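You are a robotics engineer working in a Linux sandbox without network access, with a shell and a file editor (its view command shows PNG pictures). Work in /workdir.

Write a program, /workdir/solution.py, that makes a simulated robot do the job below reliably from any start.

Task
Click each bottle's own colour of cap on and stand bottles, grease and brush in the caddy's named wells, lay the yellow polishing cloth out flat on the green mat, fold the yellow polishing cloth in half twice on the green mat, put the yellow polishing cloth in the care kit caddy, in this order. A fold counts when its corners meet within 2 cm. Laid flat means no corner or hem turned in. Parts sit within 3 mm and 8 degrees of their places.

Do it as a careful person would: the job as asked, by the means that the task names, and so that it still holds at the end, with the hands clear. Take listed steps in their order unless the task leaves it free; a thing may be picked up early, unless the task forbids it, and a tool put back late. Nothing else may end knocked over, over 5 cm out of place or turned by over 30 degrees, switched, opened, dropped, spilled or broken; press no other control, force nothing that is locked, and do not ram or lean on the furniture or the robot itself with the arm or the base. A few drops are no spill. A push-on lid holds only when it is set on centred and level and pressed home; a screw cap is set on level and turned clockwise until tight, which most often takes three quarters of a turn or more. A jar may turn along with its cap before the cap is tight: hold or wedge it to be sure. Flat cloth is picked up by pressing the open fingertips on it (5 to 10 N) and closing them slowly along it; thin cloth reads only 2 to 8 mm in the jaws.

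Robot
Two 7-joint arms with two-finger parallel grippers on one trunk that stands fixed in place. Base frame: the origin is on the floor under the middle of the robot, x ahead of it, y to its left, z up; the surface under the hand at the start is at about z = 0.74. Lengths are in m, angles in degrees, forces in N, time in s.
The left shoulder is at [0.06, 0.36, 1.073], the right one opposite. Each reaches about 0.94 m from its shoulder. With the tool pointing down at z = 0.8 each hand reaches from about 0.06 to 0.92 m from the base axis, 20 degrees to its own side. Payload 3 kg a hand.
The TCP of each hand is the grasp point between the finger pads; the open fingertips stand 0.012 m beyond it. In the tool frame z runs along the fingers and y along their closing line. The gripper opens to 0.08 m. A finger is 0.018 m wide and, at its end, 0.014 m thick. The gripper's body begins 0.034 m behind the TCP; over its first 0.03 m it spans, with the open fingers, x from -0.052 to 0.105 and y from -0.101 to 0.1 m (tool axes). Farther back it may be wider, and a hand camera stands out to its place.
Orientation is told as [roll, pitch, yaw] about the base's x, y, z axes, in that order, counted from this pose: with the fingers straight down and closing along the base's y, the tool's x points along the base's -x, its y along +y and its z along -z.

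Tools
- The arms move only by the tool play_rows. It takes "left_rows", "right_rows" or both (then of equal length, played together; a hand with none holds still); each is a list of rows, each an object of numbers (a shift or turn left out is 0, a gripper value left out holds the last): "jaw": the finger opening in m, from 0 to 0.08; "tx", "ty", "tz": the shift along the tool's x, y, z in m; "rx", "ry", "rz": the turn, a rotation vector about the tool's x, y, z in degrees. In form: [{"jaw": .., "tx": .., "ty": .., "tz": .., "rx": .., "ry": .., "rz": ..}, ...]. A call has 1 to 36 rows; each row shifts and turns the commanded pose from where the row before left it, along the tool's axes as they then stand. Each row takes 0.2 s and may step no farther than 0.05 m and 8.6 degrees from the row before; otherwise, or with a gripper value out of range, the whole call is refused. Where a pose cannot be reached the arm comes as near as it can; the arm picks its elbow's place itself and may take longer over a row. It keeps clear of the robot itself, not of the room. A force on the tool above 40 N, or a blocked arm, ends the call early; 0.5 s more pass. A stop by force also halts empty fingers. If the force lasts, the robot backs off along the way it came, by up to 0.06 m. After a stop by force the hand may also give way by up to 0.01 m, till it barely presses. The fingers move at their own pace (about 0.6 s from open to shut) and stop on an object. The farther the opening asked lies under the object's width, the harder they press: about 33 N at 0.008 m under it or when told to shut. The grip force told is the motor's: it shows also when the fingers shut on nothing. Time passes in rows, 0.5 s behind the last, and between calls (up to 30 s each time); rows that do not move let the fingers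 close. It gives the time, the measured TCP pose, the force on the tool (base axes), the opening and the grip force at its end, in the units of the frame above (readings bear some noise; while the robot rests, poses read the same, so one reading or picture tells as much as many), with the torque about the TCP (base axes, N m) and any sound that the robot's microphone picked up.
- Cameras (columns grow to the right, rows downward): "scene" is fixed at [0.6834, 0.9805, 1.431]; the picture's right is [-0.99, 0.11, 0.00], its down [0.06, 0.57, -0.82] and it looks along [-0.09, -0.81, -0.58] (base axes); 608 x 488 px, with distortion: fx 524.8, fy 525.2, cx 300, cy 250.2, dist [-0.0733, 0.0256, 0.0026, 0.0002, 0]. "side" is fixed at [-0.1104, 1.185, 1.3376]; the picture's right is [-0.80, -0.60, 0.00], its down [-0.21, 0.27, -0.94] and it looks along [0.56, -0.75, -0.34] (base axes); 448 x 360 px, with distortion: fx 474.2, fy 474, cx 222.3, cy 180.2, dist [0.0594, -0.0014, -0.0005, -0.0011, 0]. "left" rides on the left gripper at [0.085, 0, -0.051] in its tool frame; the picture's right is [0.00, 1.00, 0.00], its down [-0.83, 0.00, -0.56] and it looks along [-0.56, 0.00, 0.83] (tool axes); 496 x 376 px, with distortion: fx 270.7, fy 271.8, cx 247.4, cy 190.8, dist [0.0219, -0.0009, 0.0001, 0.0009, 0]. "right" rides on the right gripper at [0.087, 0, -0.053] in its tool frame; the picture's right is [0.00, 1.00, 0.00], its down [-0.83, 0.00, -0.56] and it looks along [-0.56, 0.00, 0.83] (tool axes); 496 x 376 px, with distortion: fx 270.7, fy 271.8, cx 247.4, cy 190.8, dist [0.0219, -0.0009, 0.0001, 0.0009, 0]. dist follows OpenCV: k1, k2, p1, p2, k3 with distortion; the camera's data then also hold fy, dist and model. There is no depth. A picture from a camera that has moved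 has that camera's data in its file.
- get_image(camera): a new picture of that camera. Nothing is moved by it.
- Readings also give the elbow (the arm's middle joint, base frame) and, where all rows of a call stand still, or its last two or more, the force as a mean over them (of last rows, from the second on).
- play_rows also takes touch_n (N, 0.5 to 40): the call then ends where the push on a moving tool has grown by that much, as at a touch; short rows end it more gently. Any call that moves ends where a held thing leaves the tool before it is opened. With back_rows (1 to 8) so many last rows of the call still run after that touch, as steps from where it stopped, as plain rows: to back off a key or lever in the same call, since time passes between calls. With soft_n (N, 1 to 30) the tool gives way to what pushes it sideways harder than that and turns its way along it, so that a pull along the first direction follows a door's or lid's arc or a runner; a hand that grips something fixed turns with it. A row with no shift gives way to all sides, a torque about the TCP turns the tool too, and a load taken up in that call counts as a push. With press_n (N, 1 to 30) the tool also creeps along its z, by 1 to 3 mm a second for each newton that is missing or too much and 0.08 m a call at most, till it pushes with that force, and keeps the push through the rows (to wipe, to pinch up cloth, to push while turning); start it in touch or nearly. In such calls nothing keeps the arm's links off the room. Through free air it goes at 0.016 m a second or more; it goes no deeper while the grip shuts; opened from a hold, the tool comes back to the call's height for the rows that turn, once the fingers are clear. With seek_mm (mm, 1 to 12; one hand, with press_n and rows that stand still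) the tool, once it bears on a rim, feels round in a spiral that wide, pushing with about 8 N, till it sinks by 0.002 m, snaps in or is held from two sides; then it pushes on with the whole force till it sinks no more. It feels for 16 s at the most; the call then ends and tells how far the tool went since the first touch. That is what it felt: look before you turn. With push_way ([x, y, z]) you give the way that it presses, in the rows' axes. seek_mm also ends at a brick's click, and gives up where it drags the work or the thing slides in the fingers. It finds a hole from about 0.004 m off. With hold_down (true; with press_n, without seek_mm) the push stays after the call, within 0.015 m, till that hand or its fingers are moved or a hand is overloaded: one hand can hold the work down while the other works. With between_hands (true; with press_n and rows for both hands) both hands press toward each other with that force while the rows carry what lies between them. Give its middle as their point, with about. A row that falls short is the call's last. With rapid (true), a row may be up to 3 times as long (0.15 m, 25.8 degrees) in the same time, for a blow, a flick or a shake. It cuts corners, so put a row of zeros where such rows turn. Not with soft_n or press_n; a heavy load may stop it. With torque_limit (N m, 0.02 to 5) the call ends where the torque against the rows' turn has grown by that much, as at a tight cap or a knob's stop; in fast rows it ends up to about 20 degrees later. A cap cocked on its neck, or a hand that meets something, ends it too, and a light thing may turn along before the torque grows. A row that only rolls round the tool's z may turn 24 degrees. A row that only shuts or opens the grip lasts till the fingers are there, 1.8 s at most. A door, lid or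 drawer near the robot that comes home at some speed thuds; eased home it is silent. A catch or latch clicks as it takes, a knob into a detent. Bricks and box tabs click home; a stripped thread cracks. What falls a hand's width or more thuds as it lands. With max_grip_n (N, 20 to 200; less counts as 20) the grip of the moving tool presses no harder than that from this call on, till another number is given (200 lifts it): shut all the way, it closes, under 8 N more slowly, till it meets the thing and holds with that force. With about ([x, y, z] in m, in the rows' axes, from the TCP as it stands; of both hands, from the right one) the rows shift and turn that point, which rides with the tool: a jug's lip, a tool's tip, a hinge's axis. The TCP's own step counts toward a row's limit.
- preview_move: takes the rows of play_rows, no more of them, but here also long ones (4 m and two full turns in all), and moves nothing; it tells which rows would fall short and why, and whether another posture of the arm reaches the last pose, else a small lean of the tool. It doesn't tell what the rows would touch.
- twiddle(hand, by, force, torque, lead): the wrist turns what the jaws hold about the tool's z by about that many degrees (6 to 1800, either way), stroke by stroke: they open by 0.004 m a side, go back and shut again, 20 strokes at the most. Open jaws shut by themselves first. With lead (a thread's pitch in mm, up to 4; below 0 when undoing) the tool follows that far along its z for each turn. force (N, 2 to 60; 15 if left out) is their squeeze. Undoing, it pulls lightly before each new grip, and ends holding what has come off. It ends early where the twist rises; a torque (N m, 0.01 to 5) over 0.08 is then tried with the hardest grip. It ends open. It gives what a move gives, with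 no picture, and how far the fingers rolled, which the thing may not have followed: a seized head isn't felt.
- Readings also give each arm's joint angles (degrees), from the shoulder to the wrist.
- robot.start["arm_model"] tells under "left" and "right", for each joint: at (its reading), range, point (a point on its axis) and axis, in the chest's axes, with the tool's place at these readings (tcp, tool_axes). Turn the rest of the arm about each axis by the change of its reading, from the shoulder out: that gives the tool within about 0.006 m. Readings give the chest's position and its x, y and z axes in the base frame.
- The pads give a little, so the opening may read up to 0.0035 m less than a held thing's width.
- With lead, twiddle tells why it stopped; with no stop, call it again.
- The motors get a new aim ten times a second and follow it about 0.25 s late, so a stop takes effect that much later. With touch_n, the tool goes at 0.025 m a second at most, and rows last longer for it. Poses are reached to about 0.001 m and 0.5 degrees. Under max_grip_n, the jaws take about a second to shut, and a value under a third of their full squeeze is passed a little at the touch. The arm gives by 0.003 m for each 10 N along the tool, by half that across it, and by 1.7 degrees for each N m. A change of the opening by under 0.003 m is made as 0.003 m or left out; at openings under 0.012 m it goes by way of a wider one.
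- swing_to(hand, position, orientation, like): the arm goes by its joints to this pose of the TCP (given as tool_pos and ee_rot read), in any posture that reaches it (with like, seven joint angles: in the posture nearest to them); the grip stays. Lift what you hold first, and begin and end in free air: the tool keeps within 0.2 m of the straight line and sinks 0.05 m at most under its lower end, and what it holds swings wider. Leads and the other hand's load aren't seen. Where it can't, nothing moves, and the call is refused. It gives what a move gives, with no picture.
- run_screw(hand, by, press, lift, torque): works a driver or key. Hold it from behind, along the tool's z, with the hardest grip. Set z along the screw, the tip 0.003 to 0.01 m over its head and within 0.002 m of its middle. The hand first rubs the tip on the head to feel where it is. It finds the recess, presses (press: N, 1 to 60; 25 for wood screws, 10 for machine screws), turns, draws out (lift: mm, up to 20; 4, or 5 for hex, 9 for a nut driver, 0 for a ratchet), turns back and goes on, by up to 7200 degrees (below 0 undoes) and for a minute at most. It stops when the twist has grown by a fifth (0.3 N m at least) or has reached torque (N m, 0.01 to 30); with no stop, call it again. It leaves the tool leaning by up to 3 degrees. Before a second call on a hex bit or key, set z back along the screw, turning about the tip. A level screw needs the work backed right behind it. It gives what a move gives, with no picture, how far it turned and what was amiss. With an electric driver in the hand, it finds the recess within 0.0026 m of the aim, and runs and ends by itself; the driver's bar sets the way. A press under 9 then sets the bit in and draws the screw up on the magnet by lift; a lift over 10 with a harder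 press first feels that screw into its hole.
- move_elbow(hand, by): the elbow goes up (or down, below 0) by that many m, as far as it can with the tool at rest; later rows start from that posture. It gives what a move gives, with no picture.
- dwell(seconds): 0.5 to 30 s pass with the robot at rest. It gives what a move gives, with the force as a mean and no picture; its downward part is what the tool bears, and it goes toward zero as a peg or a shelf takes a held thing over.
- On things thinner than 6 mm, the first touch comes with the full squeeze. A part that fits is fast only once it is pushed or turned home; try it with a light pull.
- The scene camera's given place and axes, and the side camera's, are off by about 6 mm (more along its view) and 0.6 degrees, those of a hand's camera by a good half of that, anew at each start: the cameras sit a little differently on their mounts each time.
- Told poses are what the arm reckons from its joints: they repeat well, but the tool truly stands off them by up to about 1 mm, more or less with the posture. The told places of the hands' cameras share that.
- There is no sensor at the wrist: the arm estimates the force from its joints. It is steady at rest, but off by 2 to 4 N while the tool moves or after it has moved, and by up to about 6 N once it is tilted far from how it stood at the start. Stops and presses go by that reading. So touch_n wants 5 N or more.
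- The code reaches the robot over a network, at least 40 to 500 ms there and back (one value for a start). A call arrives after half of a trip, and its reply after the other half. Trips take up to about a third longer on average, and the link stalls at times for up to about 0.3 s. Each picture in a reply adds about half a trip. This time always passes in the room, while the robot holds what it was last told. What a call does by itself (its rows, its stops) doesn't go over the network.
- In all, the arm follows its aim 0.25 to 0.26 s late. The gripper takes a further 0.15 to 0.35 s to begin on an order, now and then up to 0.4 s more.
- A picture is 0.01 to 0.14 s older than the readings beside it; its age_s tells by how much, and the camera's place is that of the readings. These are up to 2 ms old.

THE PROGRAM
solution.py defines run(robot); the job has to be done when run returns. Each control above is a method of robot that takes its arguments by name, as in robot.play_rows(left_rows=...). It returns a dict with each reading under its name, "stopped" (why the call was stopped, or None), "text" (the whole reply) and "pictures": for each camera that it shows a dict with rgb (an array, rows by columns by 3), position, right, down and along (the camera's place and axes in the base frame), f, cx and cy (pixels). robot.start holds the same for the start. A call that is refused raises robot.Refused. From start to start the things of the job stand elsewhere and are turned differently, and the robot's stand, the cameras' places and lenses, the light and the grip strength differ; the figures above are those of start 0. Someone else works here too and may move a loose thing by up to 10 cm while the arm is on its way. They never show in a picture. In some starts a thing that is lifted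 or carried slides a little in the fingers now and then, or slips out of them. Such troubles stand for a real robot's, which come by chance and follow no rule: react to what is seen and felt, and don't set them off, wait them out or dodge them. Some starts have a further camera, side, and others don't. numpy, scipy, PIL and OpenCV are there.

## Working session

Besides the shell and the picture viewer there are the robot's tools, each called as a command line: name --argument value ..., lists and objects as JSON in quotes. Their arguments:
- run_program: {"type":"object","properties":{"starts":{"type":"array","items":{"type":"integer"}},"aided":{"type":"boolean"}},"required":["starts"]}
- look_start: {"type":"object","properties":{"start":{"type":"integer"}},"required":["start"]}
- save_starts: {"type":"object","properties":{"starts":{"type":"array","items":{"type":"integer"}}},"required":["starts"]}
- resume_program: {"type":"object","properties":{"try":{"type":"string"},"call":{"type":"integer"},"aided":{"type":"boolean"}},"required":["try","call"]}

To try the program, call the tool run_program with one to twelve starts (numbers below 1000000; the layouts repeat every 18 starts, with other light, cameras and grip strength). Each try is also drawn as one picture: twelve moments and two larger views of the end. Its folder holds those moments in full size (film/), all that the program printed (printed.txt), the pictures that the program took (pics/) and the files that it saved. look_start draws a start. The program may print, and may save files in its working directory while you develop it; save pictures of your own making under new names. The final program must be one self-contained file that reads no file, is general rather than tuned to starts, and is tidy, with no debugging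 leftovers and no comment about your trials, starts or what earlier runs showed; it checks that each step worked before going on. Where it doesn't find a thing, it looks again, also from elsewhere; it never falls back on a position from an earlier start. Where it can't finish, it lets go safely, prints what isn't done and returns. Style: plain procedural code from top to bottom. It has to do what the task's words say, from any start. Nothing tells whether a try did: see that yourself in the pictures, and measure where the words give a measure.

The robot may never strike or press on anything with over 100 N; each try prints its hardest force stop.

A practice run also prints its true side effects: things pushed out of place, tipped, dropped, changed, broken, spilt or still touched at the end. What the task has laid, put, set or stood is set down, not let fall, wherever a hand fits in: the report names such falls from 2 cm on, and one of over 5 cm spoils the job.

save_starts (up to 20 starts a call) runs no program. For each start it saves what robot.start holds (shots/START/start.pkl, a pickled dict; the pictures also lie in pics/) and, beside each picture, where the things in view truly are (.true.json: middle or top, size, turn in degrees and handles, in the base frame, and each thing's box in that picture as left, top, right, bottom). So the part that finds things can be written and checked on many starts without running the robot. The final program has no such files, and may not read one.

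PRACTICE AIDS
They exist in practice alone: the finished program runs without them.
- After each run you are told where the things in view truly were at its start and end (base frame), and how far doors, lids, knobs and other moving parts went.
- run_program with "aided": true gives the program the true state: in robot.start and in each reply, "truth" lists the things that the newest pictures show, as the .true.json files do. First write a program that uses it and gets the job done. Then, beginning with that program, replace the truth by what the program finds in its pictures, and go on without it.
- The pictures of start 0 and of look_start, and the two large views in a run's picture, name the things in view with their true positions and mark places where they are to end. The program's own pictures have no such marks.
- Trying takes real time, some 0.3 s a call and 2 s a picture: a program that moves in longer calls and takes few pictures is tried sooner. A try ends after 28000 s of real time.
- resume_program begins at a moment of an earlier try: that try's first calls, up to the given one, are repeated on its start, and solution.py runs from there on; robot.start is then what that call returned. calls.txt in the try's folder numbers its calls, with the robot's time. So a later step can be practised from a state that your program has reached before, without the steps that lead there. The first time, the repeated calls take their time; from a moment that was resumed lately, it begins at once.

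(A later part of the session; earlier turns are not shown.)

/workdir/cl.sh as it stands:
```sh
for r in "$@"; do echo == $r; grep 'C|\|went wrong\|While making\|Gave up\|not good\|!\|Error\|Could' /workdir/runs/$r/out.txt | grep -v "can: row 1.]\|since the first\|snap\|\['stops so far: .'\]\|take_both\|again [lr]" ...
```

```bash
cd /workdir && W=125 bash cl.sh 069_start24 069_start26 069_start27 069_start28 | grep -v "^sweep\|SystemE" | sed 's/ hems.*//' | awk '/^hem P/{h=$2 $3; next} /^lay_by/{h=$1; next} {if($1=="pinch") print h, $0; else print}'
```

```text
== 069_start24
see #31 t236 open 0.28 area 0.28 219x132
lay_by_corner pinch #33 r w2.7 c3[-1, -11, 28]
see #34 t283 open 0.73 area 0.64 276x228
lay_by_side pinch #36 l w2.7 c0[-10, -42, 40] r w2.7 c3[0, -11, 27]
see #37 t330 open 0.71 area 0.76 278x251
P0R1 pinch #40 l w2.7 c1[10, -5, 26] r w2.7 c2[13, 4, 26]
see #41 t392 open 0.90 area 0.94 280x253
P1R1 pinch #44 l w2.3 c0[10, -1, 13] r w3.0 c3[12, 0, 12]
see #47 t462 open 0.97 area 1.05 282x280 min 271 u -218 v -146..144 c1:5/2/1 c2:3/3/1 *c3:3/9/15 *c0:1/11/13 OPEN
fold_once
P1R1 pinch #50 l w3.0  r w3.0 
see #51 t518 open 0.51 area 0.53 282x144 gaps [3, 5]
fold_twice
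P1R1 pinch #53 l w2.3 
toward 0 first fold faces -45
see #54 t563 open 0.28 area 0.30 177x144 gap 58 top-down [[14, -30, 9], [5, -9, 8], [-10, 22, 1], [-9, 18, 1]]
The fold is not good enough; the cloth is spread out again.
lay_by_corner pinch #56 r w2.7 
see #57 t608 open 0.49 area 0.40 236x146
lay_by_side pinch #59 l w2.7  r w2.7 
see #60 t658 open 0.61 area 0.64 285x183
P1R2 pinch #63 l w2.3 c3[2, -9, 26] r w2.3 c1[1, -26, 18] c2[9, 0, 14]
see #65 t717 open 0.88 area 0.93 277x257
P1R0 pinch #68 l w2.7 c0[11, -1, 14] r w0.0 c1[8, 6, 14]
A step went wrong: the fingers do not hold the cloth.
see #70 t762 open 0.87 area 0.92 279x252
P1R0 pinch #73 l w2.3 c0[16, -1, 13] r w2.3 c1[10, 6, 18]
see #75 t827 open 0.91 area 0.95 279x261
P1R0 pinch #78 l w3.0 c2[9, -1, 13] r w3.8 c1[8, 1, 9]
see #81 t889 open 0.91 area 0.97 281x264 min 250 u -229 v -153..134 c0:5/15/1 *c1:2/12/14 *c2:9/17/14 c3:6/10/22 
P0R0 pinch #84 l w2.7 c3[21, -11, 21] r w4.2 c0[-2, 9, 26]
see #85 t952 open 0.86 area 0.91 267x256
P0R1 pinch #88 l w2.7 c2[12, -4, 26] r w3.4 c1[-4, 10, 25]
see #89 t1019 open 0.86 area 0.89 267x254
P0R0 pinch #92 l w3.0 c3[12, -12, 22] r w4.2 c0[-3, 9, 26]
== 069_start26
see #32 t243 open 0.23 area 0.22 229x103
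lay_by_corner pinch #34 r w2.5 c1[36, -6, 43]
see #35 t283 open 0.52 area 0.41 229x204
lay_by_side pinch #37 l w4.0 c0[5, 0, 43] r w2.2 c1[52, 11, 7]
see #38 t324 open 0.47 area 0.51 312x167
P0R1 pinch #41 l w3.5  r w3.2 c1[33, 26, 4]
see #42 t379 open 0.46 area 0.48 288x174
lay_by_corner pinch #44 r w1.8 c2[15, -16, 36]
see #45 t419 open 0.33 area 0.23 159x154
see #46 t433 open 0.34 area 0.35 233x159
lay_by_corner pinch #48 r w3.0 c0[35, -31, 8] c3[53, -3, -2]
see #49 t473 open 0.41 area 0.32 209x149
lay_by_side pinch #51 l w3.0  r w3.0 
see #52 t515 open 0.51 area 0.56 309x177
P0R0 pinch #55 l w2.5 c2[16, -1, 23] r w2.5 c3[11, 8, 25]
see #56 t570 open 0.85 area 0.89 279x246
P0R2 pinch #59 l w2.5 c1[17, -11, 21] r w2.5 c0[9, 1, 27]
see #61 t636 open 0.90 area 0.94 280x253
P0R0 pinch #64 l w2.5 c2[14, -4, 25] r w2.5 c3[10, 8, 25]
see #66 t702 open 0.87 area 0.92 280x250
P1R0 pinch #69 l w9.0 c1[9, -18, 12] r w0.0 c0[5, 17, 14]
A step went wrong: the fingers do not hold the cloth.
see #71 t752 open 0.85 area 0.90 281x243
P0R1 pinch #74 l w2.5 c1[21, -9, 22] r w2.5 c0[17, 7, 23]
see #76 t818 open 0.90 area 0.94 280x251
P0R0 pinch #79 l w2.5 c2[13, -8, 23] r w2.5 c3[10, 10, 23]
see #80 t880 open 0.87 area 0.92 281x251
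P0R1 pinch #83 l w2.5 c1[13, -7, 25] r w2.5 c0[12, 0, 26]
see #85 t946 open 0.90 area 0.94 280x251
P1R0 pinch #88 l w2.0 c2[15, -1, 12] r w0.0 c3[6, 10, 13]
A step went wrong: the fingers do not hold the cloth.
see #90 t999 open 0.88 area 0.91 280x244
P0R0 pinch #93 l w2.5 c2[20, -6, 22] r w2.5 c3[15, 7, 23]
== 069_start27
see #32 t241 open 0.27 area 0.27 220x127
lay_by_corner pinch #34 r w2.5 c0[0, -28, 40] c2[19, -10, 21]
see #35 t283 open 0.39 area 0.33 278x146
lay_by_side pinch #37 l w3.1  r w2.5 c2[18, -8, 24]
see #38 t334 open 0.42 area 0.45 256x253
lay_by_corner pinch #40 l w2.5 c1[0, 9, 27] c3[-4, 12, 39]
see #41 t375 open 0.79 area 0.82 290x247
lay_by_corner pinch #43 l w3.4 c0[7, 0, -6]
see #44 t415 open 0.44 area 0.44 353x152
lay_by_corner pinch #46 r w0.0 c3[0, 53, 14]
A step went wrong: the fingers do not hold the cloth.
see #47 t448 open 0.45 area 0.46 350x157
lay_by_corner pinch #49 r w2.2 c3[-4, 32, 30]
see #50 t490 open 0.66 area 0.58 248x222
lay_by_side pinch #52 l w2.8  r w2.2 c3[-7, 33, 14]
see #53 t536 open 0.68 area 0.73 275x240
P0R2 pinch #56 l w2.5 c1[14, -4, 25] r w2.5 c0[15, 1, 25]
see #58 t599 open 0.90 area 0.95 279x253
P1R1 pinch #61 l w2.2 c2[12, -1, 12] r w1.9 c3[-2, 4, 31]
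! 645.4 ['stopped in row 2 (right hand): the held thing left the tool; the commanded pose is now the measured one']
A step went wrong: stopped in row 2 (right hand): the held thing left the tool; the commanded pose is now the measured one.
see #64 t669 open 0.97 area 1.04 280x278 min 274 u -217 v -128..158 c1:5/4/1 c0:5/5/1 *c3:18/27/21 *c2:11/16/14 OPEN
smooth_corner
smooth_corner
see #67 t702 open 0.99 area 1.06 281x280 min 275 u -219 v -130..158 c0:5/4/1 *c3:2/6/13 *c2:2/6/11 c1:5/4/1 OPEN
fold_once
P1R1 pinch #70 l w2.5  r w2.5 
see #71 t753 open 0.52 area 0.54 281x143 gaps [5, 5]
fold_twice
P1R1 pinch #73 l w4.3 
toward 180 first fold faces -135
see #74 t804 open 0.28 area 0.28 153x144 gap 20 top-down [[1, -3, 4], [5, -6, 3], [-7, 10, 2], [2, -1, 1]]
stow_cloth
P1R1 pinch #77 l w4.7 
see #78 t844 open 0.32 area 0.34 223x164 gap 114 top-down [[41, -37, 13], [38, -40, 13], [-40, 35, 2], [-39, 42, -1]]
The fold is not good enough; the cloth is spread out again.
lay_by_corner pinch #80 r w2.5 c1[-18, 18, 40] c2[-9, 7, 23]
see #81 t889 open 0.53 area 0.44 254x182
lay_by_side pinch #83 l w2.8 c1[-1, -13, 20] c3[-34, -37, -9] r w2.5 c2[-8, 8, 21]
see #84 t934 open 0.80 area 0.86 281x275
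P1R1 pinch #87 l w2.5 c0[9, -1, 13] r w2.5 c1[9, 6, 22]
see #89 t995 open 0.96 area 1.01 279x277 min 260 u -253 v -160..130 c2:3/3/2 c1:6/15/24 *c0:9/13/14 c3:2/5/8 
P1R1 pinch #92 l w1.9 c3[9, 0, 13] r w1.9 c2[10, 0, 14]
== 069_start28
    ! 126.5 ['heard: thud', 'stopped in row 6 (left hand): the held thing left the tool; the commanded pose is now the measur
A step went wrong: stopped in row 6 (left hand): the held thing left the tool; the commanded pose is now the measured one.
see #34 t252 open 0.30 area 0.30 222x145
lay_by_corner pinch #36 r w2.7 c3[-14, 6, 25]
see #37 t295 open 0.76 area 0.67 272x224
see #38 t309 open 0.78 area 0.80 272x255
lay_by_corner pinch #40 l w0.0 c2[-1, 11, 13]
A step went wrong: the fingers do not hold the cloth.
see #41 t333 open 0.79 area 0.82 279x247
lay_by_corner pinch #43 l w1.9 c2[-1, 11, 30]
see #44 t373 open 0.45 area 0.45 241x235
lay_by_corner pinch #46 r w2.3 c1[-7, 39, 36] c3[-31, -26, 5]
see #47 t412 open 0.50 area 0.45 247x195
lay_by_side pinch #49 l w2.3  r w2.3 c3[-39, -21, 9]
see #50 t453 open 0.51 area 0.54 276x231
lay_by_corner pinch #52 l w0.0 c0[2, 13, 14]
A step went wrong: the fingers do not hold the cloth.
see #53 t484 open 0.50 area 0.53 273x229
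lay_by_corner pinch #55 l w2.3 c0[5, 9, 30]
see #56 t520 open 0.46 area 0.47 332x157
P1R1 pinch #59 l w2.7 c3[-50, 9, 9] r w2.3 c0[-19, 0, 3]
see #60 t575 open 0.56 area 0.59 279x244
lay_by_corner pinch #62 l w2.7 c3[-2, 10, 28]
see #64 t612 open 0.64 area 0.67 278x257
lay_by_corner pinch #66 l w2.7 c2[17, -1, 0]
see #68 t652 open 0.50 area 0.51 363x182
lay_by_corner pinch #70 r w2.3 
see #71 t689 open 0.39 area 0.27 222x157
lay_by_side pinch #73 l w2.3 c2[45, 5, 5] c3[0, -4, 41] r w2.3 
see #74 t731 open 0.44 area 0.45 275x202
lay_by_corner pinch #76 r w2.7 c1[29, -11, 32] c3[10, 8, 22]
see #77 t769 open 0.75 area 0.67 281x229
lay_by_side pinch #79 l w3.0 c2[3, -1, -1] r w2.7 c3[11, 11, 17]
see #80 t815 open 0.83 area 0.87 277x252
P1R2 pinch #83 l w2.7 c1[11, 0, 13] r w1.9 c0[8, 0, 12]
see #85 t875 open 0.90 area 0.94 284x259
P0R2 pinch #88 l w2.7 c2[14, -8, 24] r w2.7 c3[12, 10, 19]
! 922.5 ['left hand out of reach, approached as far as the arm can: row 9 (row 9: joint 1, 2 at its end (1 is at the shoulder
see #90 t935 open 0.88 area 0.94 284x251
P0R2 pinch #93 l w2.7 c1[8, -4, 26] r w2.3 c0[10, 5, 23]
see #95 t993 open 0.90 area 0.94 280x252
P0R1 pinch #98 l w2.7 c2[10, -8, 25] r w2.7 c3[13, 10, 20]
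see #99 t1048 open 0.88 area 0.94 286x252
P1R1 pinch #102 l w2.3 c1[6, -6, 23] r w2.3 c0[10, -1, 11]
```

```bash
cd /workdir && W=150 bash cl.sh 069_start19 069_start21 069_start23 069_start25 069_start31 | grep -v "^sweep\|SystemE" | sed 's/ hems.*//' | awk '/^hem P/{h=$2 $3; next} /^lay_by/{h=$1; next} {if($1=="pinch") print h, $0; else print}'
```

```text
== 069_start19
    ! 109.0 ['heard: thud', 'stopped in row 9 (left hand): the held thing left the tool; the commanded pose is now the measured one']
A step went wrong: stopped in row 9 (left hand): the held thing left the tool; the commanded pose is now the measured one.
A step went wrong: the brush is not in the fingers.
A step went wrong: the brush is not in the fingers.
Gave up, as the same step went wrong too often. Not done: stand the brush in its well; stand the grease in its well; stand the wash in its well; stand
== 069_start21
A step went wrong: no hand can get at the brush.
A step went wrong: the wash does not go into its well.
A step went wrong: the wash does not go into its well.
A step went wrong: the wash does not go into its well.
Gave up, as the same step went wrong too often. Not done: stand the wash in its well; stand the oil in its well; lay the cloth flat and fold it; fold 
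== 069_start23
see #32 t253 open 0.26 area 0.27 234x121
lay_by_corner pinch #34 r w2.6 c0[-12, -1, 41] c2[24, 0, 13]
see #35 t294 open 0.38 area 0.33 286x136
lay_by_side pinch #37 l w2.2 c0[49, -2, 20] r w2.6 c2[23, 0, 14]
see #38 t336 open 0.42 area 0.45 331x196
lay_by_corner pinch #40 l w2.6 c1[0, 9, 26]
see #41 t377 open 0.70 area 0.73 281x249
lay_by_corner pinch #43 l w2.6 c0[19, -1, 3]
see #44 t414 open 0.43 area 0.44 333x160
P0R0 pinch #47 l w0.0 c3[8, -40, 15] r w2.2 c0[-2, 20, 14]
A step went wrong: the fingers do not hold the cloth.
see #48 t458 open 0.45 area 0.45 331x166
P0R2 pinch #51 l w0.0 c3[11, -47, 15] r w3.3 c0[4, 13, 16]
A step went wrong: the fingers do not hold the cloth.
see #52 t496 open 0.45 area 0.45 323x167
P0R2 pinch #55 l w0.0 c3[16, -47, 12] r w4.4 c0[1, 27, 12]
A step went wrong: the fingers do not hold the cloth.
Gave up, as the same step went wrong too often. Not done: lay the cloth flat and fold it; fold the cloth again; put the cloth in the caddy.
== 069_start25
see #31 t195 open 0.30 area 0.30 226x146
lay_by_corner pinch #33 r w2.5 c0[-14, -38, 39] c2[26, -10, 10]
see #34 t235 open 0.39 area 0.34 278x143
lay_by_side pinch #36 l w1.9  r w2.7 c2[26, -8, 16]
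see #37 t276 open 0.53 area 0.56 265x251
lay_by_corner pinch #39 l w0.0 c0[-3, 31, 13]
A step went wrong: the fingers do not hold the cloth.
see #40 t303 open 0.53 area 0.56 265x252
lay_by_corner pinch #42 l w1.5 c1[3, 10, 14] c3[-27, -13, 41]
see #43 t346 open 0.36 area 0.36 352x145
lay_by_corner pinch #45 r w2.5 c2[-37, -10, 18]
  ! 377.1 ['right hand out of reach, approached as far as the arm can: row 32 (row 32: the arm would meet the other arm; short by 0.006 m and 7.0 degr
A step went wrong: an arm fell short.
  ! 378.2 ['right hand out of reach, approached as far as the arm can: row 2 (row 2: the arm would meet the other arm; short by 0.003 m and 3.0 degree
While making things safe: an arm fell short.
  ! 382.8 ['right hand out of reach, approached as far as the arm can: row 5 (row 5: the arm would meet the other arm; short by 0.005 m and 3.0 degree
While making things safe: an arm fell short.
  ! 387.2 ['right hand out of reach, approached as far as the arm can: row 4 (row 4: the arm would meet the other arm; short by 0.006 m and 2.0 degree
While making things safe: an arm fell short.
! 395.1 ['left hand out of reach, approached as far as the arm can: row 15 (row 15: the arm would meet the other arm; short by 0.008 m and 2.0 degrees
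Could not look for the cloth from one place: an arm fell short.
! 396.9 ['left hand out of reach, approached as far as the arm can: row 1 (row 1: the arm would meet the other arm; short by 0.009 m and 3.0 degrees)'
Could not look for the cloth from one place: an arm fell short.
! 398.7 ['left hand out of reach, approached as far as the arm can: row 1 (row 1: the arm would meet the other arm; short by 0.005 m and 2.0 degrees)'
Could not look for the cloth from one place: an arm fell short.
! 400.4 ['left hand out of reach, approached as far as the arm can: row 1 (row 1: the arm would meet the other arm; short by 0.04 m and 2.0 degrees)']
Could not look for the cloth from one place: an arm fell short.
! 402.1 ['left hand out of reach, approached as far as the arm can: row 1 (row 1: the arm would meet the other arm; short by 0.018 m and 5.0 degrees)'
Could not look for the cloth from one place: an arm fell short.
! 403.8 ['left hand out of reach, approached as far as the arm can: row 1 (row 1: the arm would meet the other arm; short by 0.036 m and 4.0 degrees)'
Could not look for the cloth from one place: an arm fell short.
! 405.5 ['left hand out of reach, approached as far as the arm can: row 1 (row 1: the arm would meet the other arm; short by 0.025 m and 5.0 degrees)'
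Could not look for the cloth from one place: an arm fell short.
! 407.2 ['left hand out of reach, approached as far as the arm can: row 1 (row 1: the arm would meet the other arm; short by 0.006 m and 2.0 degrees)'
Could not look for the cloth from one place: an arm fell short.
! 408.9 ['left hand out of reach, approached as far as the arm can: row 1 (row 1: the arm would meet the other arm; short by 0.014 m and 6.0 degrees)'
Could not look for the cloth from one place: an arm fell short.
! 410.6 ['left hand out of reach, approached as far as the arm can: row 1 (row 1: the arm would meet the other arm; short by 0.036 m and 2.0 degrees)'
Could not look for the cloth from one place: an arm fell short.
! 412.3 ['left hand out of reach, approached as far as the arm can: row 1 (row 1: the arm would meet the other arm; short by 0.021 m and 5.0 degrees)'
Could not look for the cloth from one place: an arm fell short.
Could not look for the cloth from one place: no camera can be brought over that place.
! 414.0 ['left hand out of reach, approached as far as the arm can: row 1 (row 1: the arm would meet the other arm; short by 0.029 m and 5.0 degrees)'
Could not look for the cloth from one place: an arm fell short.
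A step went wrong: the cloth is not to be seen.
see #46 t448 open 0.25 area 0.25 243x134
lay_by_corner pinch #48 r w4.2 c1[-1, -7, 21]
  ! 481.4 ['right hand out of reach, approached as far as the arm can: row 19 (row 19: the arm would meet the other arm; short by 0.018 m and 2.0 degr
A step went wrong: an arm fell short.
  ! 482.5 ['right hand out of reach, approached as far as the arm can: row 2 (row 2: the arm would meet the other arm; short by 0.023 m and 3.0 degree
While making things safe: an arm fell short.
  ! 486.7 ['right hand out of reach, approached as far as the arm can: row 3 (row 3: the arm would meet the other arm; short by 0.016 m and 1.0 degree
While making things safe: an arm fell short.
  ! 491.0 ['right hand out of reach, approached as far as the arm can: row 3 (row 3: the arm would meet the other arm; short by 0.005 m and 0.0 degree
While making things safe: an arm fell short.
  ! 495.3 ['right hand out of reach, approached as far as the arm can: row 4 (row 4: the arm would meet the other arm; short by 0.015 m and 1.0 degree
While making things safe: an arm fell short.
  ! 499.9 ['right hand out of reach, approached as far as the arm can: row 5 (row 5: the arm would meet the other arm; short by 0.026 m and 2.0 degree
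While making things safe: an arm fell short.
Gave up, as the same step went wrong too often. Not done: lay the cloth flat and fold it; fold the cloth again; put the cloth in the caddy.
== 069_start31
see #36 t247 open 0.29 area 0.29 231x143
lay_by_corner pinch #38 r w2.4 c2[11, -15, 25]
see #39 t283 open 0.38 area 0.31 277x126
lay_by_side pinch #41 l w2.8 c3[1, -40, 40] r w2.4 c2[11, -15, 26]
see #42 t328 open 0.69 area 0.72 268x263
lay_by_corner pinch #44 r w2.1 c3[0, -9, 25]
see #45 t364 open 0.57 area 0.50 239x220
lay_by_side pinch #47 l w2.4  r w2.1 c3[-1, -9, 27]
see #48 t411 open 0.46 area 0.49 322x180
lay_by_corner pinch #50 r w0.0 c2[0, -22, 12]
A step went wrong: the fingers do not hold the cloth.
see #51 t435 open 0.46 area 0.49 316x176
lay_by_corner pinch #53 r w1.8 c2[9, -45, 38]
see #54 t470 open 0.41 area 0.33 231x154
lay_by_side pinch #56 l w3.8 c1[16, 10, 21] r w1.8 
see #57 t515 open 0.53 area 0.57 281x170
lay_by_corner pinch #59 r w0.0 c2[-1, 11, 12]
A step went wrong: the fingers do not hold the cloth.
see #60 t539 open 0.52 area 0.55 283x166
P0R1 pinch #63 l w2.4 c2[15, -3, 26] r w2.4 c0[28, -13, 23] c3[18, 7, 23]
see #64 t595 open 0.92 area 0.96 278x273
P0R1 pinch #67 l w2.4 c1[9, -3, 26] r w2.4 c0[10, 1, 26]
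see #68 t650 open 0.89 area 0.93 280x251
P1R1 pinch #71 l w1.8 c2[7, -12, 14] r w0.0 c3[9, 11, 13]
A step went wrong: the fingers do not hold the cloth.
While making things safe: the hand has no way to lay the cloth.
While making things safe: the hand has no way to lay the cloth.
While making things safe: the hand has no way to lay the cloth.
see #72 t694 open 0.63 area 0.74 329x241
lay_by_side pinch #74 l w37.8 
A step went wrong: the cloth is not where it was seen.
A step went wrong: the cloth is not to be seen.
Gave up, as the same step went wrong too often. Not done: lay the cloth flat and fold it; fold the cloth again; put the cloth in the caddy.
```

```bash
cd /workdir && grep -n "PINCHES = " -A4 src_bak6/p0_head.py; ls -d src_bak*; grep -n "jaw\|inset\|depth" src_bak5/p0_head.py src_bak5/p4_cloth.py | head -20; cat t40.py; python3 t40.py 054_start25 054_start27 054_start28 054_start21 054_start20 | cut -c1-200
```

```text
63:PINCHES = {1: {'jaw': 0.04, 'inset': 0.0105, 'depth': 0.0, 'press': 8, 'least': 0.001},
64-           2: {'jaw': 0.044, 'inset': 0.0147, 'depth': 0.0, 'press': 9, 'least': 0.001},
65-           4: {'jaw': 0.06, 'inset': 0.028, 'depth': 0.0, 'press': 10, 'least': 0.002}}
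66-# The ways of the hands, as pairs of how far along and how high. They lay the cloth out about 0: from in front of
67-# the bench by one hand or by two, or else from over the bench. Then they fold it on to a hem at 0, and stow it about 0.
src_bak1
src_bak2
src_bak3
src_bak4
src_bak5
src_bak6
src_bak7
src_bak8
src_bak5/p0_head.py:62:# the push, and the least that they read in the jaws.
src_bak5/p0_head.py:63:PINCHES = {1: {'jaw': 0.04, 'inset': 0.0105, 'depth': 0.0, 'press': 8, 'least': 0.001},
src_bak5/p0_head.py:64:           2: {'jaw': 0.044, 'inset': 0.0147, 'depth': 0.0, 'press': 9, 'least': 0.001},
src_bak5/p0_head.py:65:           4: {'jaw': 0.06, 'inset': 0.028, 'depth': 0.0, 'press': 10, 'least': 0.002}}
src_bak5/p4_cloth.py:45:        point = corner['at'] + PINCHES[layers]['inset'] * heading(inward - 0.6 * np.clip(askew, -45, 45)) + PINCHES[layers]['depth'] * way
src_bak5/p4_cloth.py:48:            hand, at_height(point, floor_at(point) + TIP), closing + turn + np.array([-90, 90]), PINCHES[layers]['jaw'], points, range(-30, 31, 6))]
src_bak5/p4_cloth.py:69:        return [{'jaw': 0.0}, {}]
src_bak5/p4_cloth.py:70:    side, openings = np.sign(tool_axes(pose)[:2, 1] @ inward), np.append(np.linspace(PINCHES[layers]['jaw'], 0.013, 8), 0.0)
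src_bak5/p4_cloth.py:71:    return [{'jaw': float(after), 'ty': float(side * min(before - after, 0.008) / 2)} for before, after in zip(openings, openings[1:])] + [{}] * 4
src_bak5/p4_cloth.py:81:        travel(hand, aside if world['pinched'] and can_reach(hand, aside) else above, jaw=PINCHES[layers]['jaw'])
src_bak5/p4_cloth.py:106:    move_hands({hand: [shifted(aims[hand], *ahead)] for hand in hands}, jaw=0.018, rest=2)
src_bak5/p4_cloth.py:355:    way, line, overhang = heading(sweep['way']), heading(sweep['line']), PINCHES[layers]['inset'] - 0.004
src_bak5/p4_cloth.py:406:    travel(hand, shifted(start, dz=0.05), jaw=0.08)
from off import *
import sys
G=load(*all_parts()); globals().update(G)
for run in sys.argv[1:]:
    L=log(run); restore(G,L[-1]); C=pickle.load(open(f'runs/{run}/calls.pkl','rb'))
    for i,c in enumerate(C):
        if 'pinch' in c['by'] and 'press_n' in c['a'] and 'left_rows' in c['a'] and 'right_rows' in c['a']:
            out=[]
            for h in HANDS:
                readings.update(C[i-1]['S']); p0=measured_pose(h); f0=np.array(readings[h+'_force'])
                readings.update(c['S']); p=measured_pose(h); ax=measured(h)[1]; f=np.array(readings[h+'_force'])
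                lean=np.linalg.norm(p[4:]); tip=p[2]-TIP*np.cos(np.radians(lean))-0.009*np.sin(np.radians(lean))-MAT_TOP
                inner=np.sign(ax[:2,1]@(pickle.loads(L[c['n']-1]['world'])['cloth']-p[:2]))
                out.append('%s(%5.2f,%5.2f) l%2.0f tip%4.1f roll%4.1f f%4.1f>%4.1f w%.1f%s'%(h[0],*bench_coords(p),lean,1000*tip,np.degrees(ax[2,1])*inner,f0[2],f[2],1000*width(h),'*' if width(h)<0.001 else ' '))
            print(run[9:],'%3.0f %.1f'%(c['S']['t'],c['S']['t']-C[i-1]['S']['t']),*out)
25 303 4.7 l(-0.07, 0.14) l 0 tip 2.1 roll 0.2 f 2.3> 8.1 w0.0* r(-0.30, 0.02) l 6 tip 1.2 roll 0.1 f-0.2> 9.8 w4.6 
25 340 3.9 l(-0.08, 0.14) l 0 tip 2.0 roll 0.1 f 3.2> 6.5 w0.0* r(-0.30, 0.03) l 0 tip-0.3 roll 0.0 f 0.1> 7.9 w1.9 
25 380 4.0 l(-0.09, 0.15) l 0 tip 2.0 roll 0.3 f 2.6> 8.5 w0.0* r(-0.30, 0.03) l 0 tip-0.2 roll 0.3 f-0.8> 8.2 w1.9 
27 381 7.4 l(-0.02, 0.09) l 0 tip 1.9 roll 0.1 f 0.4> 8.5 w1.5  r(-0.27, 0.02) l 1 tip-0.4 roll 0.4 f 0.9> 8.0 w0.0*
27 430 7.5 l(-0.03, 0.10) l 0 tip 2.0 roll-0.2 f 1.4> 8.2 w1.9  r(-0.27, 0.03) l 0 tip-0.3 roll 0.1 f 1.7> 8.1 w0.0*
27 475 7.4 l(-0.03, 0.11) l 0 tip 1.7 roll 0.0 f-1.1> 6.7 w2.2  r(-0.27, 0.05) l 0 tip-0.3 roll-0.1 f 0.5> 8.5 w0.0*
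28 404 7.2 l( 0.08, 0.06) l 6 tip 1.6 roll-0.1 f-0.2> 8.7 w0.0* r(-0.18, 0.12) l19 tip-0.1 roll 0.2 f 0.5> 9.6 w2.3 
28 455 7.3 l( 0.07, 0.07) l 6 tip 1.9 roll 0.1 f 0.5> 6.9 w0.0* r(-0.17, 0.12) l18 tip-0.2 roll-0.1 f-0.3> 8.5 w2.3 
28 503 4.4 l( 0.08, 0.09) l 1 tip 1.7 roll 0.5 f-0.7> 7.6 w1.9  r(-0.17, 0.13) l18 tip-0.1 roll 0.1 f 1.0> 7.4 w2.7 
28 672 4.3 l( 0.04, 0.11) l12 tip 1.7 roll 0.2 f-1.2>10.0 w2.3  r(-0.22, 0.11) l 0 tip-0.2 roll 0.1 f 0.0> 7.8 w2.7 
28 722 7.3 l( 0.05, 0.11) l 6 tip 1.4 roll 0.0 f 0.0> 8.3 w0.0* r(-0.21, 0.12) l 6 tip-0.1 roll-0.1 f 2.2> 7.5 w0.0*
28 769 4.5 l( 0.05, 0.12) l 0 tip 1.9 roll 0.2 f-1.4> 7.1 w2.3  r(-0.20, 0.13) l13 tip-0.2 roll-0.0 f 0.3> 8.2 w1.5 
21 378 4.8 l( 0.02, 0.10) l12 tip 1.4 roll 0.1 f-0.2> 7.6 w2.3  r(-0.24, 0.08) l 0 tip 0.8 roll 0.0 f-0.3> 8.6 w2.3 
21 434 4.7 l( 0.05, 0.12) l 6 tip 1.6 roll 0.5 f-0.8> 9.7 w0.0* r(-0.20, 0.10) l12 tip 2.1 roll 0.1 f-0.4> 7.7 w1.8 
21 477 4.9 l( 0.05,-0.13) l 0 tip 1.5 roll-0.1 f 0.3> 7.3 w1.8  r(-0.20,-0.13) l 0 tip 2.1 roll 0.2 f 0.3> 7.4 w1.8 
21 537 7.2 l( 0.06, 0.12) l 6 tip 1.4 roll 0.0 f-0.7> 6.5 w2.3  r(-0.19, 0.12) l12 tip 2.4 roll-0.4 f-0.3> 8.8 w0.0*
21 581 4.9 l( 0.05,-0.13) l 0 tip 1.6 roll-0.3 f 0.3> 8.8 w2.1  r(-0.20,-0.12) l 6 tip 2.1 roll 0.0 f-0.1> 7.7 w1.8 
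21 635 4.9 l( 0.04,-0.15) l 6 tip 1.4 roll-0.3 f-0.1> 9.5 w2.3  r(-0.21,-0.13) l 6 tip 2.2 roll-0.1 f 0.4> 8.3 w1.8 
21 691 4.3 l( 0.05, 0.12) l 6 tip 1.5 roll 0.3 f 0.5> 7.7 w2.5  r(-0.20, 0.11) l 6 tip 1.9 roll 0.2 f 1.2> 8.5 w2.8 
21 749 7.2 l( 0.04, 0.10) l 6 tip 1.4 roll 0.0 f 0.8> 7.9 w0.0* r(-0.22, 0.09) l 6 tip 1.3 roll-0.3 f 0.9> 7.4 w1.8 
20 322 5.3 l(-0.13, 0.06) l 1 tip 2.3 roll-0.2 f-0.3> 8.8 w2.3  r(-0.23,-0.16) l 1 tip 3.6 roll 0.5 f 0.2> 8.6 w2.7 
20 375 4.9 l(-0.01, 0.10) l 0 tip 1.7 roll 0.2 f 0.6> 7.7 w2.0  r(-0.25, 0.05) l 0 tip 0.2 roll 0.1 f 1.6> 8.0 w2.0 
20 428 5.1 l( 0.06, 0.10) l12 tip 1.5 roll 0.1 f 0.1> 9.2 w2.3  r(-0.19, 0.12) l12 tip 2.0 roll-0.2 f 0.0> 8.4 w2.0 
20 483 4.9 l( 0.08, 0.08) l 0 tip 1.8 roll 0.0 f-0.6> 8.0 w2.3  r(-0.17, 0.12) l24 tip 1.7 roll-0.3 f 2.1> 9.2 w2.0 
20 537 5.0 l( 0.05, 0.08) l12 tip 1.4 roll 0.1 f-0.1> 7.6 w2.3  r(-0.21, 0.09) l 6 tip 1.9 roll 0.0 f 1.0> 9.0 w5.5 
20 586 5.0 l(-0.18, 0.12) l 0 tip 1.8 roll 0.1 f-0.3> 8.0 w2.0  r(-0.22,-0.13) l 0 tip 1.7 roll 0.3 f 0.9> 6.9 w2.3 
20 644 5.7 l( 0.07, 0.10) l 0 tip 1.6 roll-0.1 f 1.3> 7.8 w2.3  r(-0.17, 0.12) l19 tip 1.5 roll 0.1 f 0.6> 9.4 w2.7 
20 697 5.0 l( 0.01, 0.10) l 0 tip 1.7 roll 0.1 f 0.5> 8.3 w2.0  r(-0.24, 0.07) l 6 tip-0.3 roll-0.2 f 1.7> 8.8 w2.0 
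20 751 5.1 l( 0.04,-0.15) l 6 tip 1.4 roll 0.0 f 0.6> 8.2 w2.7  r(-0.21,-0.15) l 7 tip 3.7 roll 0.2 f 0.4> 8.5 w3.1 
```

```bash
cd /workdir && cat src/p3_parts.py
```

```text
# ---------------------------------------------------------------- looking about

def viewpoint(hand, target, span, yaws=range(-90, 91, 30), tilts=(-20, -10, 0, 10, 20, 30)):
    """The cost and the pose of a hand whose camera looks at a point from a span away; None if there is none."""
    options = []
    for turn, tilt in itertools.product(yaws, tilts):
        axes = tool_axes(tilted(target, bearing(hand, target) + turn, tilt))
        pose = tilted(target - axes @ (span * SIGHT_LINE + CAMERA_AT), bearing(hand, target) + turn, tilt)
        if can_reach(hand, pose) and distance(pose, shoulder(hand)) > 0.25 and room_gap(pose) > 0.03 and unhindered(hand, pose):
            options.append(((tilt - tilts[0]) / 20 + abs(turn) / 60 + 2 * distance(pose, shoulder(hand)), pose))
    return cheapest(options)


def look_at(target, span, hands=HANDS, **choices):
    """Takes a picture of a point with the hand that does it most easily."""
    options = [(option, hand) for hand in hands for option in [viewpoint(hand, target, span, **choices)] if option]
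    if not options:
        raise Trouble('no camera can be brought over that place')
    (_, pose), hand = min(options, key=lambda option: option[0][0])
    travel(hand, pose, CARRY_Z if hand in world['held'] else TRAVEL_Z, jaw=None if hand in world['held'] else 0.08)
    return look(hand)


def note_heaps(view):
    """Keeps a height map of the crumpled fabric on the bench."""
    free, *colours = from_above(view, world['heap_grid'], TABLE + 0.02, 'free', *world['heaps'])
    seen = (free > 0.5) & (np.linalg.norm(world['heap_grid'] - view['at'][:2], axis=2) < 1.2 * (view['at'][2] - TABLE))
    for heights, colour in zip(world['heaps'].values(), colours):
        mask = cv2.morphologyEx((colour > 0.5).astype(np.uint8), cv2.MORPH_CLOSE, disc(2))
        mask = cv2.morphologyEx(mask, cv2.MORPH_OPEN, disc(1))
        heights[seen] = np.minimum(0.012 * cv2.distanceTransform(mask, cv2.DIST_L2, 3), 0.065)[seen]


def note_things(view, wanted=None):
    """Takes in where a view shows the caddy and the loose parts. Gives the names of those seen."""
    seen = set()
    if view['camera'] in world['held']:
        view = hiding(view, skin(*held_part(view['camera'])), 8)
    found = find_caddy(view, view_middle(view), min(view['at'][2] - TABLE, 0.33))
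    if found:
        world['caddy'] = found[0]
        world['parts'].update({name: well_place(name) for name in world['stowed']})
        seen.add('caddy')
    for name in PARTS:
        gone = name in world['stowed'] or name in [held[0] for held in world['held'].values()]
        if not gone and not world['capped'].get(name.removesuffix(' cap') if name.endswith(' cap') else None):
            fit = find_part(view, name)
            if fit and (fit[0] > 0.7 or name == wanted or name not in world['parts']):
                world['parts'][name] = fit[1:]
                seen.add(name)
        if name in world['parts'] and (name in seen or name in world['stowed']):
            view = hiding(view, skin(name, *world['parts'][name]))
    return seen


def search(*names):
    """Looks over the bench, from more and more places, till the named things have all been seen."""
    missing = set(names)
    hands = [hand for hand in HANDS if hand in world['held']] or HANDS
    for count, (u, v, span) in enumerate(LOOKOUTS):
        try:
            view = look_at(bench_point(u, v), span, hands)
        except Trouble as trouble:
            print(f'Could not look at the bench from one place: {trouble}.')
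            continue
        note_heaps(view)
        missing -= note_things(view)
        if not missing and (count or len(names) == 1):
            return
    raise Trouble('could not find the ' + ' or the '.join(sorted(missing)))


def calibrate(hand):
    """Learns how a hand's camera sits on its mount by looking at the caddy's labels from several sides."""
    sightings = []
    for turn, span in ((0, 0.27), (-70, 0.2), (-150, 0.24), (70, 0.2)):
        target = at_height(caddy_points(world['caddy'], (0.0, -0.035)), CADDY_TOP)
        turns = [(turn + slack) * (1 if hand == 'left' else -1) for slack in (0, 20, -20)]
        if viewpoint(hand, target, span, turns, (0, 10)):
            view = look_at(target, span, [hand], yaws=turns, tilts=(0, 10))
            found = find_caddy(view, target)
            if found:
                world['caddy'] = found[0]
                sightings.append((view, found[1]))
    mount, error = fit_mount(sightings, world['caddy']) if len(sightings) > 2 else (None, np.inf)
    if error > 0.7:
        raise Trouble('the views of the caddy do not agree')
    mounts[hand] = mount


def clutter(*but):
    """Points on everything that stands on the bench, but for the named parts and heaps."""
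    local = make_grid(np.zeros(2), 0, *CADDY_SIZE / 2, 0.009).reshape(-1, 2)
    local = local[np.abs(local - TRAY).max(axis=1) > 0.083]
    points = [np.column_stack([caddy_points(world['caddy'], local), np.full(len(local), CADDY_TOP)])]
    points += [skin(name, *place) for name, place in world['parts'].items() if name not in but]
    points += [np.dstack([world['heap_grid'], TABLE + heights])[heights > 0]
               for colour, heights in world['heaps'].items() if colour not in but]
    return np.concatenate(points)


# ---------------------------------------------------------------- handling the parts

def well_place(name):
    return at_height(caddy_points(world['caddy'], WELLS[name]), CADDY_FLOOR), world['caddy'][2] + 90


def seat_place(bottle):
    return world['parts'][bottle][0] + [0, 0, PARTS[bottle]['seat']], 0.0


def grip_height(name):
    """How far above its foot a part is gripped: a capped bottle by its cap, an open one under its shoulder."""
    if 'seat' in PARTS[name] and not world['capped'].get(name):
        return part_height(name) - 0.028
    return 0.0345 if name in ('brush', 'grease') else part_height(name) - 0.003


def grip_width(name):
    return 2 * (CAP_RADIUS if world['capped'].get(name) else PARTS[name]['sections'][0][1][0][1])


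def pose_for(hand, name, place, slack, tilts=(0,), but=()):
    """The cost and the pose of a hand that holds a part at a place, with some slack in its jaws; or None."""
    foot, yaw = place
    yaws = (yaw, yaw + 180) if name == 'brush' else world['mat_yaw'] + np.arange(0, 360, 10)
    heights = [world['held'][hand][1]] if hand in world['held'] else grip_height(name) + np.array([0.0, 0.0045])
    points, own = clutter(name, *but), skin(name, foot, yaw)
    return cheapest((cost + rank, pose) for rank, height in enumerate(heights)
                    for cost, pose in poses_at(hand, foot + [0, 0, height], yaws, grip_width(name) + slack, points, tilts, own))


def held_part(hand):
    """The name, foot and yaw of the part in a hand."""
    name, height = world['held'][hand][:2]
    return name, measured(hand)[0] - [0, 0, height], aims[hand][3]


def hover(hand, pose):
    travel(hand, make_pose(at_height(pose, CARRY_Z if hand in world['held'] else TRAVEL_Z - 0.02), pose[3], pose[4:]),
           CARRY_Z if hand in world['held'] else TRAVEL_Z, jaw=None if hand in world['held'] else 0.06)


def aim_at(hand, wanted, plan):
    """Hovers over a planned pose and looks again, till the plan stands. Gives the pose and the last view."""
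    for _ in range(4):
        option = plan()
        if option is None:
            raise Trouble(f'the {hand} hand has no way to the {wanted}')
        hover(hand, option[1])
        view = look(hand)
        note_heaps(hiding(view, skin(*held_part(hand)), 8) if hand in world['held'] else view)
        check_hold(hand)
        if wanted not in note_things(view, wanted):
            search(wanted)
            continue
        option = plan()
        if option and distance(option[1], aims[hand]) < 0.02 and abs(option[1][3] - aims[hand][3]) < 25:
            return option[1], view
    raise Trouble(f'the {wanted} is not where it was seen')


def check_hold(hand):
    if hand in world['held'] and abs(width(hand) - world['held'][hand][2]) > 0.004:
        raise Trouble(f"the {world['held'][hand][0]} has slipped")


def come_over(hand, pose, clear):
    move(hand, make_pose(at_height(pose, aims[hand][2]), pose[3], pose[4:]), shifted(pose, dz=clear), step=0.025)


def lower(hand, pose, clear, beyond, force=5):
    """Goes down to some way above a pose, then on past it till something is touched. Gives how far above it that was."""
    come_over(hand, pose, clear)
    move(hand, shifted(pose, dz=-beyond), step=0.004, touch_n=force)
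    return measured(hand)[0][2] - pose[2]


def pick(hand, name, tilts=(0,)):
    pose, _ = aim_at(hand, name, lambda: pose_for(hand, name, world['parts'][name], 0.016, tilts))
    foot = world['parts'][name][0]
    set_jaws([hand], grip_width(name) + 0.016)
    if lower(hand, pose, part_height(name) - grip_height(name) + TIP + 0.006, 0.0, 7) > 0.003:
        raise Trouble(f'the fingers met something over the {name}')
    set_jaws([hand], 0.0, max_grip_n=40)
    if abs(width(hand) - grip_width(name)) > 0.004:
        raise Trouble(f'the {name} is not in the fingers')
    world['held'][hand] = name, measured(hand)[0][2] - foot[2], width(hand), pose[4:] @ heading(pose[3])
    del world['parts'][name]
    move(hand, shifted(pose, dz=0.03), step=0.015)
    check_hold(hand)


def let_go(hand):
    """Opens the fingers a little and draws the hand straight up."""
    name, foot, yaw = held_part(hand)
    set_jaws([hand], min(width(hand) + 0.012, 0.08))
    del world['held'][hand]
    if name in loose_parts():
        world['parts'][name] = foot, yaw
    move(hand, shifted(aims[hand], dz=0.03), lifted(hand, shifted(aims[hand], dz=0.03), TRAVEL_Z), step=0.025)


def free_spot(hand, name, tilt, for_hands):
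    """A pose in which to set a part down with room round it, where the given hands can take it again."""
    spots = make_grid(bench_point(-0.18, -0.09), world['mat_yaw'], 0.2, 0.18, 0.02).reshape(-1, 2)
    points = clutter(name)
    room = np.array([np.linalg.norm(points[:, :2] - spot, axis=1).min() for spot in spots])
    far = np.array([max(distance(spot, shoulder(other)) for other in for_hands) for spot in spots])
    for spot in spots[np.argsort(3 * np.maximum(far - 0.76, 0) + 0.05 * far - np.minimum(room, 0.09))]:
        level = all(floor_at(spot + 0.025 * heading(angle)) == floor_at(spot) != CADDY_FLOOR for angle in range(0, 360, 45))
        option = level and pose_for(hand, name, (at_height(spot, floor_at(spot)), bearing(hand, spot)), 0.016, (tilt,))
        if option:
            return option[1]
    raise Trouble(f'there is no room for the {name}')


def set_down(hand, for_hands):
    name, _, _, tilt = world['held'][hand]
    pose = free_spot(hand, name, tilt, for_hands)
    hover(hand, pose)
    check_hold(hand)
    lower(hand, pose, 0.02, 0.008)
    let_go(hand)


def hand_for(name, place, but=()):
    """The hand that can take a part to a place. Moves it, or a bottle in its way, if neither can as things stand."""
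    for _ in range(4):
        takes = {hand: pose_for(hand, name, world['parts'][name], 0.016) for hand in HANDS}
        puts = {hand: pose_for(hand, name, place(), 0.012, but=but) for hand in HANDS}
        costs = {hand: takes[hand][0] + puts[hand][0] for hand in HANDS if takes[hand] and puts[hand]}
        if costs:
            return min(costs, key=costs.get)
        foot = world['parts'][name][0]
        near = [bottle for bottle in BOTTLES if bottle != name and bottle not in world['stowed']
                and distance(world['parts'][bottle][0], foot) < 0.1]
        if but and any(takes.values()):
            shift(but[0], [hand for hand in HANDS if takes[hand]][:1])
        elif near and not any(takes.values()):
            shift(min(near, key=lambda bottle: distance(world['parts'][bottle][0], foot)), ['left'])
        else:
            shift(name, [hand for hand in HANDS if puts[hand]][:1] or HANDS)
    raise Trouble(f'no hand can take the {name} to its place')


def shift(name, for_hands):
    """Moves a part to a free spot within easy reach of the given hands."""
    tilts = (0, 10, -10, 20, -20, -30)
    takes = {hand: pose_for(hand, name, world['parts'][name], 0.016, tilts) for hand in HANDS}
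    costs = {hand: takes[hand][0] + 2 * (hand not in for_hands) for hand in HANDS if takes[hand]}
    if not costs:
        raise Trouble(f'no hand can get at the {name}')
    hand = min(costs, key=costs.get)
    pick(hand, name, tilts)
    set_down(hand, for_hands)


def click_cap(bottle):
    cap = bottle + ' cap'
    hand = hand_for(cap, lambda: seat_place(bottle), [bottle])
    pick(hand, cap)
    pose, _ = aim_at(hand, bottle, lambda: pose_for(hand, cap, seat_place(bottle), 0.012, but=[bottle]))
    above = lower(hand, pose, 0.025, 0.004)
    if above > 0.006:
        raise Trouble(f'the {cap} stopped on the nozzle')
    if 'snap' not in readings['text']:
        move(hand, shifted(pose, dz=-0.01), step=0.002, touch_n=18)
    if 'snap' not in readings['text']:
        raise Trouble(f'the {cap} did not click')
    world['capped'][bottle] = True
    let_go(hand)


def into_well(hand, name):
    """Lowers the held part into its well, feeling for it if the part meets the rim. Tells whether it is in."""
    depth = CADDY_TOP - CADDY_FLOOR
    pose, _ = aim_at(hand, 'caddy', lambda: pose_for(hand, name, well_place(name), 0.012))
    come_over(hand, pose, depth + (0.05 if name in ('brush', 'grease') else 0.02))
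    note_things(look(hand))
    check_hold(hand)
    foot, yaw = well_place(name)
    pose = make_pose(at_height(foot, pose[2]), pose[3] + (name == 'brush') * wrap(yaw - pose[3], 180))
    come_over(hand, pose, depth + 0.008)
    if move(hand, shifted(pose, dz=depth - 0.005), step=0.0015, touch_n=5):
        call('play_rows', **{hand + '_rows': [{}] * 3}, press_n=7, seek_mm=4)
        aims[hand] = measured_pose(hand)
    move(hand, make_pose(at_height(aims[hand], pose[2] - 0.004), pose[3]), step=0.004, touch_n=6)
    return measured(hand)[0][2] < pose[2] + 0.006


def stand_in_well(name):
    hand = hand_for(name, lambda: well_place(name))
    pick(hand, name)
    if not any(into_well(hand, name) for _ in range(3)):
        raise Trouble(f'the {name} does not go into its well')
    let_go(hand)
    world['stowed'].add(name)
    view = look(hand)
    note_things(view)
    score, foot, _ = fit_part(view, name, *well_place(name))
    if score < 0.45 or distance(foot, well_place(name)[0]) > 0.004:
        world['stowed'].remove(name)
        raise Trouble(f'the {name} does not stand in its well')


def back_off():
    """Parts the hands a little and raises them, the left one first, in case the arms hinder each other."""
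    for hand in HANDS:
        try:
            move(hand, lifted(hand, shifted(aims[hand], *0.03 * unit((shoulder(hand) - shoulder(OTHER[hand]))[:2])), aims[hand][2] + 0.04), step=0.015)
        except Trouble as trouble:
            print(f'The {hand} arm could not back off: {trouble}.')


def recover():
    """After a mishap: sets down what is held, and brings the empty hands up."""
    aims.update({hand: measured_pose(hand) for hand in HANDS})
    put_cloth_down()
    for hand in HANDS:
        if hand in world['held']:
            set_jaws([hand], 0.0)
        if hand in world['held'] and width(hand) > 0.008:
            world['held'][hand] = (*world['held'][hand][:2], width(hand), world['held'][hand][3])
            set_down(hand, [hand])
        world['held'].pop(hand, None)
        if aims[hand][2] < TRAVEL_Z - 0.03:
            set_jaws([hand], min(width(hand) + 0.015, 0.08))
            move(hand, lifted(hand, aims[hand], TRAVEL_Z), step=0.02)
```

```bash
cd /workdir && sed -n '/stand_in_well (brush)/,$p' runs/069_start21/out.txt | grep -v "note_things\|^ *->" | cut -c1-170 | head -90
```

```text
stand_in_well (brush) t 122.0 #15
  shift (brush,(left)) t 122.0 #15
A step went wrong: no hand can get at the brush.
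recover () t 122.0 #15
search (caddy,oil,wash,brush,grease) t 122.0 #15
stand_in_well (brush) t 129.2 #17
  pick (right,brush) t 129.2 #17
    lower (right,[0.778, -0.0447, 0.7745, -13.0218, 0.0, -0.0],0.0195,0.0000,7) -> 0.0002 t 137.0 #18
  into_well (right,brush) t 139.4 #18
stand_in_well (grease) t 153.9 #21
  pick (right,grease) t 153.9 #21
    lower (right,[0.5867, 0.1033, 0.7745, 35.0, 0.0, 0.0],0.0215,0.0000,7) -> -0.0011 t 162.9 #22
  into_well (right,grease) t 165.9 #22
stand_in_well (wash) t 179.4 #25
  pick (right,wash) t 179.4 #25
    lower (right,[0.4515, 0.2498, 0.839, 55.0, 0.0, 0.0],0.0210,0.0000,7) -> -0.0005 t 189.8 #26
  into_well (right,wash) t 192.3 #26
    ! 217.7 ['the right tool went since the first touch: [0.0001, 0.0002, -0.0004]']
  into_well (right,wash) t 218.8 #28
    ! 244.9 ['the right tool went since the first touch: [-0.0002, 0.0007, -0.0004]']
  into_well (right,wash) t 245.9 #31
    ! 272.2 ['the right tool went since the first touch: [0.0003, 0.0002, -0.0002]']
A step went wrong: the wash does not go into its well.
recover () t 273.3 #34
  set_down (right,(right)) t 274.3 #34
    lower (right,[0.6318, 0.0088, 0.8385, 35.0, 0.0, 0.0],0.0200,0.0080) -> -0.0011 t 280.3 #34
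search (caddy,oil,wash) t 283.0 #34
stand_in_well (wash) t 296.7 #36
  pick (right,wash) t 296.7 #36
    lower (right,[0.6305, 0.0069, 0.839, 35.0, 0.0, 0.0],0.0210,0.0000,7) -> 0.0003 t 303.6 #37
  into_well (right,wash) t 306.2 #37
    ! 331.6 ['the right tool went since the first touch: [-0.0002, 0.0007, -0.0004]']
  into_well (right,wash) t 332.6 #39
    ! 359.0 ['the right tool went since the first touch: [-0.0002, 0.0005, -0.0008]']
  into_well (right,wash) t 360.0 #42
    ! 386.7 ['the right tool went since the first touch: [-0.0002, -0.0004, -0.0008]']
A step went wrong: the wash does not go into its well.
recover () t 387.8 #45
  set_down (right,(right)) t 388.8 #45
    lower (right,[0.6318, 0.0088, 0.8393, 35.0, 0.0, 0.0],0.0200,0.0080) -> -0.0006 t 395.0 #45
search (caddy,oil,wash) t 397.6 #45
stand_in_well (wash) t 409.3 #47
  pick (right,wash) t 409.3 #47
    lower (right,[0.6179, -0.0017, 0.839, 35.0, 0.0, 0.0],0.0210,0.0000,7) -> -0.0007 t 417.1 #48
  into_well (right,wash) t 419.5 #48
    ! 444.7 ['the right tool went since the first touch: [-0.0003, -0.0001, -0.0003]']
  into_well (right,wash) t 445.8 #50
    ! 473.7 ['the right tool went since the first touch: [-0.0014, 0.0013, -0.0007]']
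  into_well (right,wash) t 474.8 #53
    ! 501.2 ['the right tool went since the first touch: [-0.0011, -0.0022, -0.0003]']
A step went wrong: the wash does not go into its well.
recover () t 502.4 #56
  set_down (right,(right)) t 503.4 #56
    lower (right,[0.6318, 0.0088, 0.8383, 35.0, 0.0, 0.0],0.0200,0.0080) -> -0.0007 t 509.4 #56
recover () t 512.2 #56
Gave up, as the same step went wrong too often. Not done: stand the wash in its well; stand the oil in its well; lay the cloth flat and fold it; fold the cloth again; put
{'left': array([-1.61025503, -4.51085033,  2.07489925, -0.63823123, -0.06033132,
        0.18864816]), 'right': array([-3.53040932, -4.5384351 ,  9.0080266 , -0.1386967 ,  0.07656029,
        0.06146552])}
```

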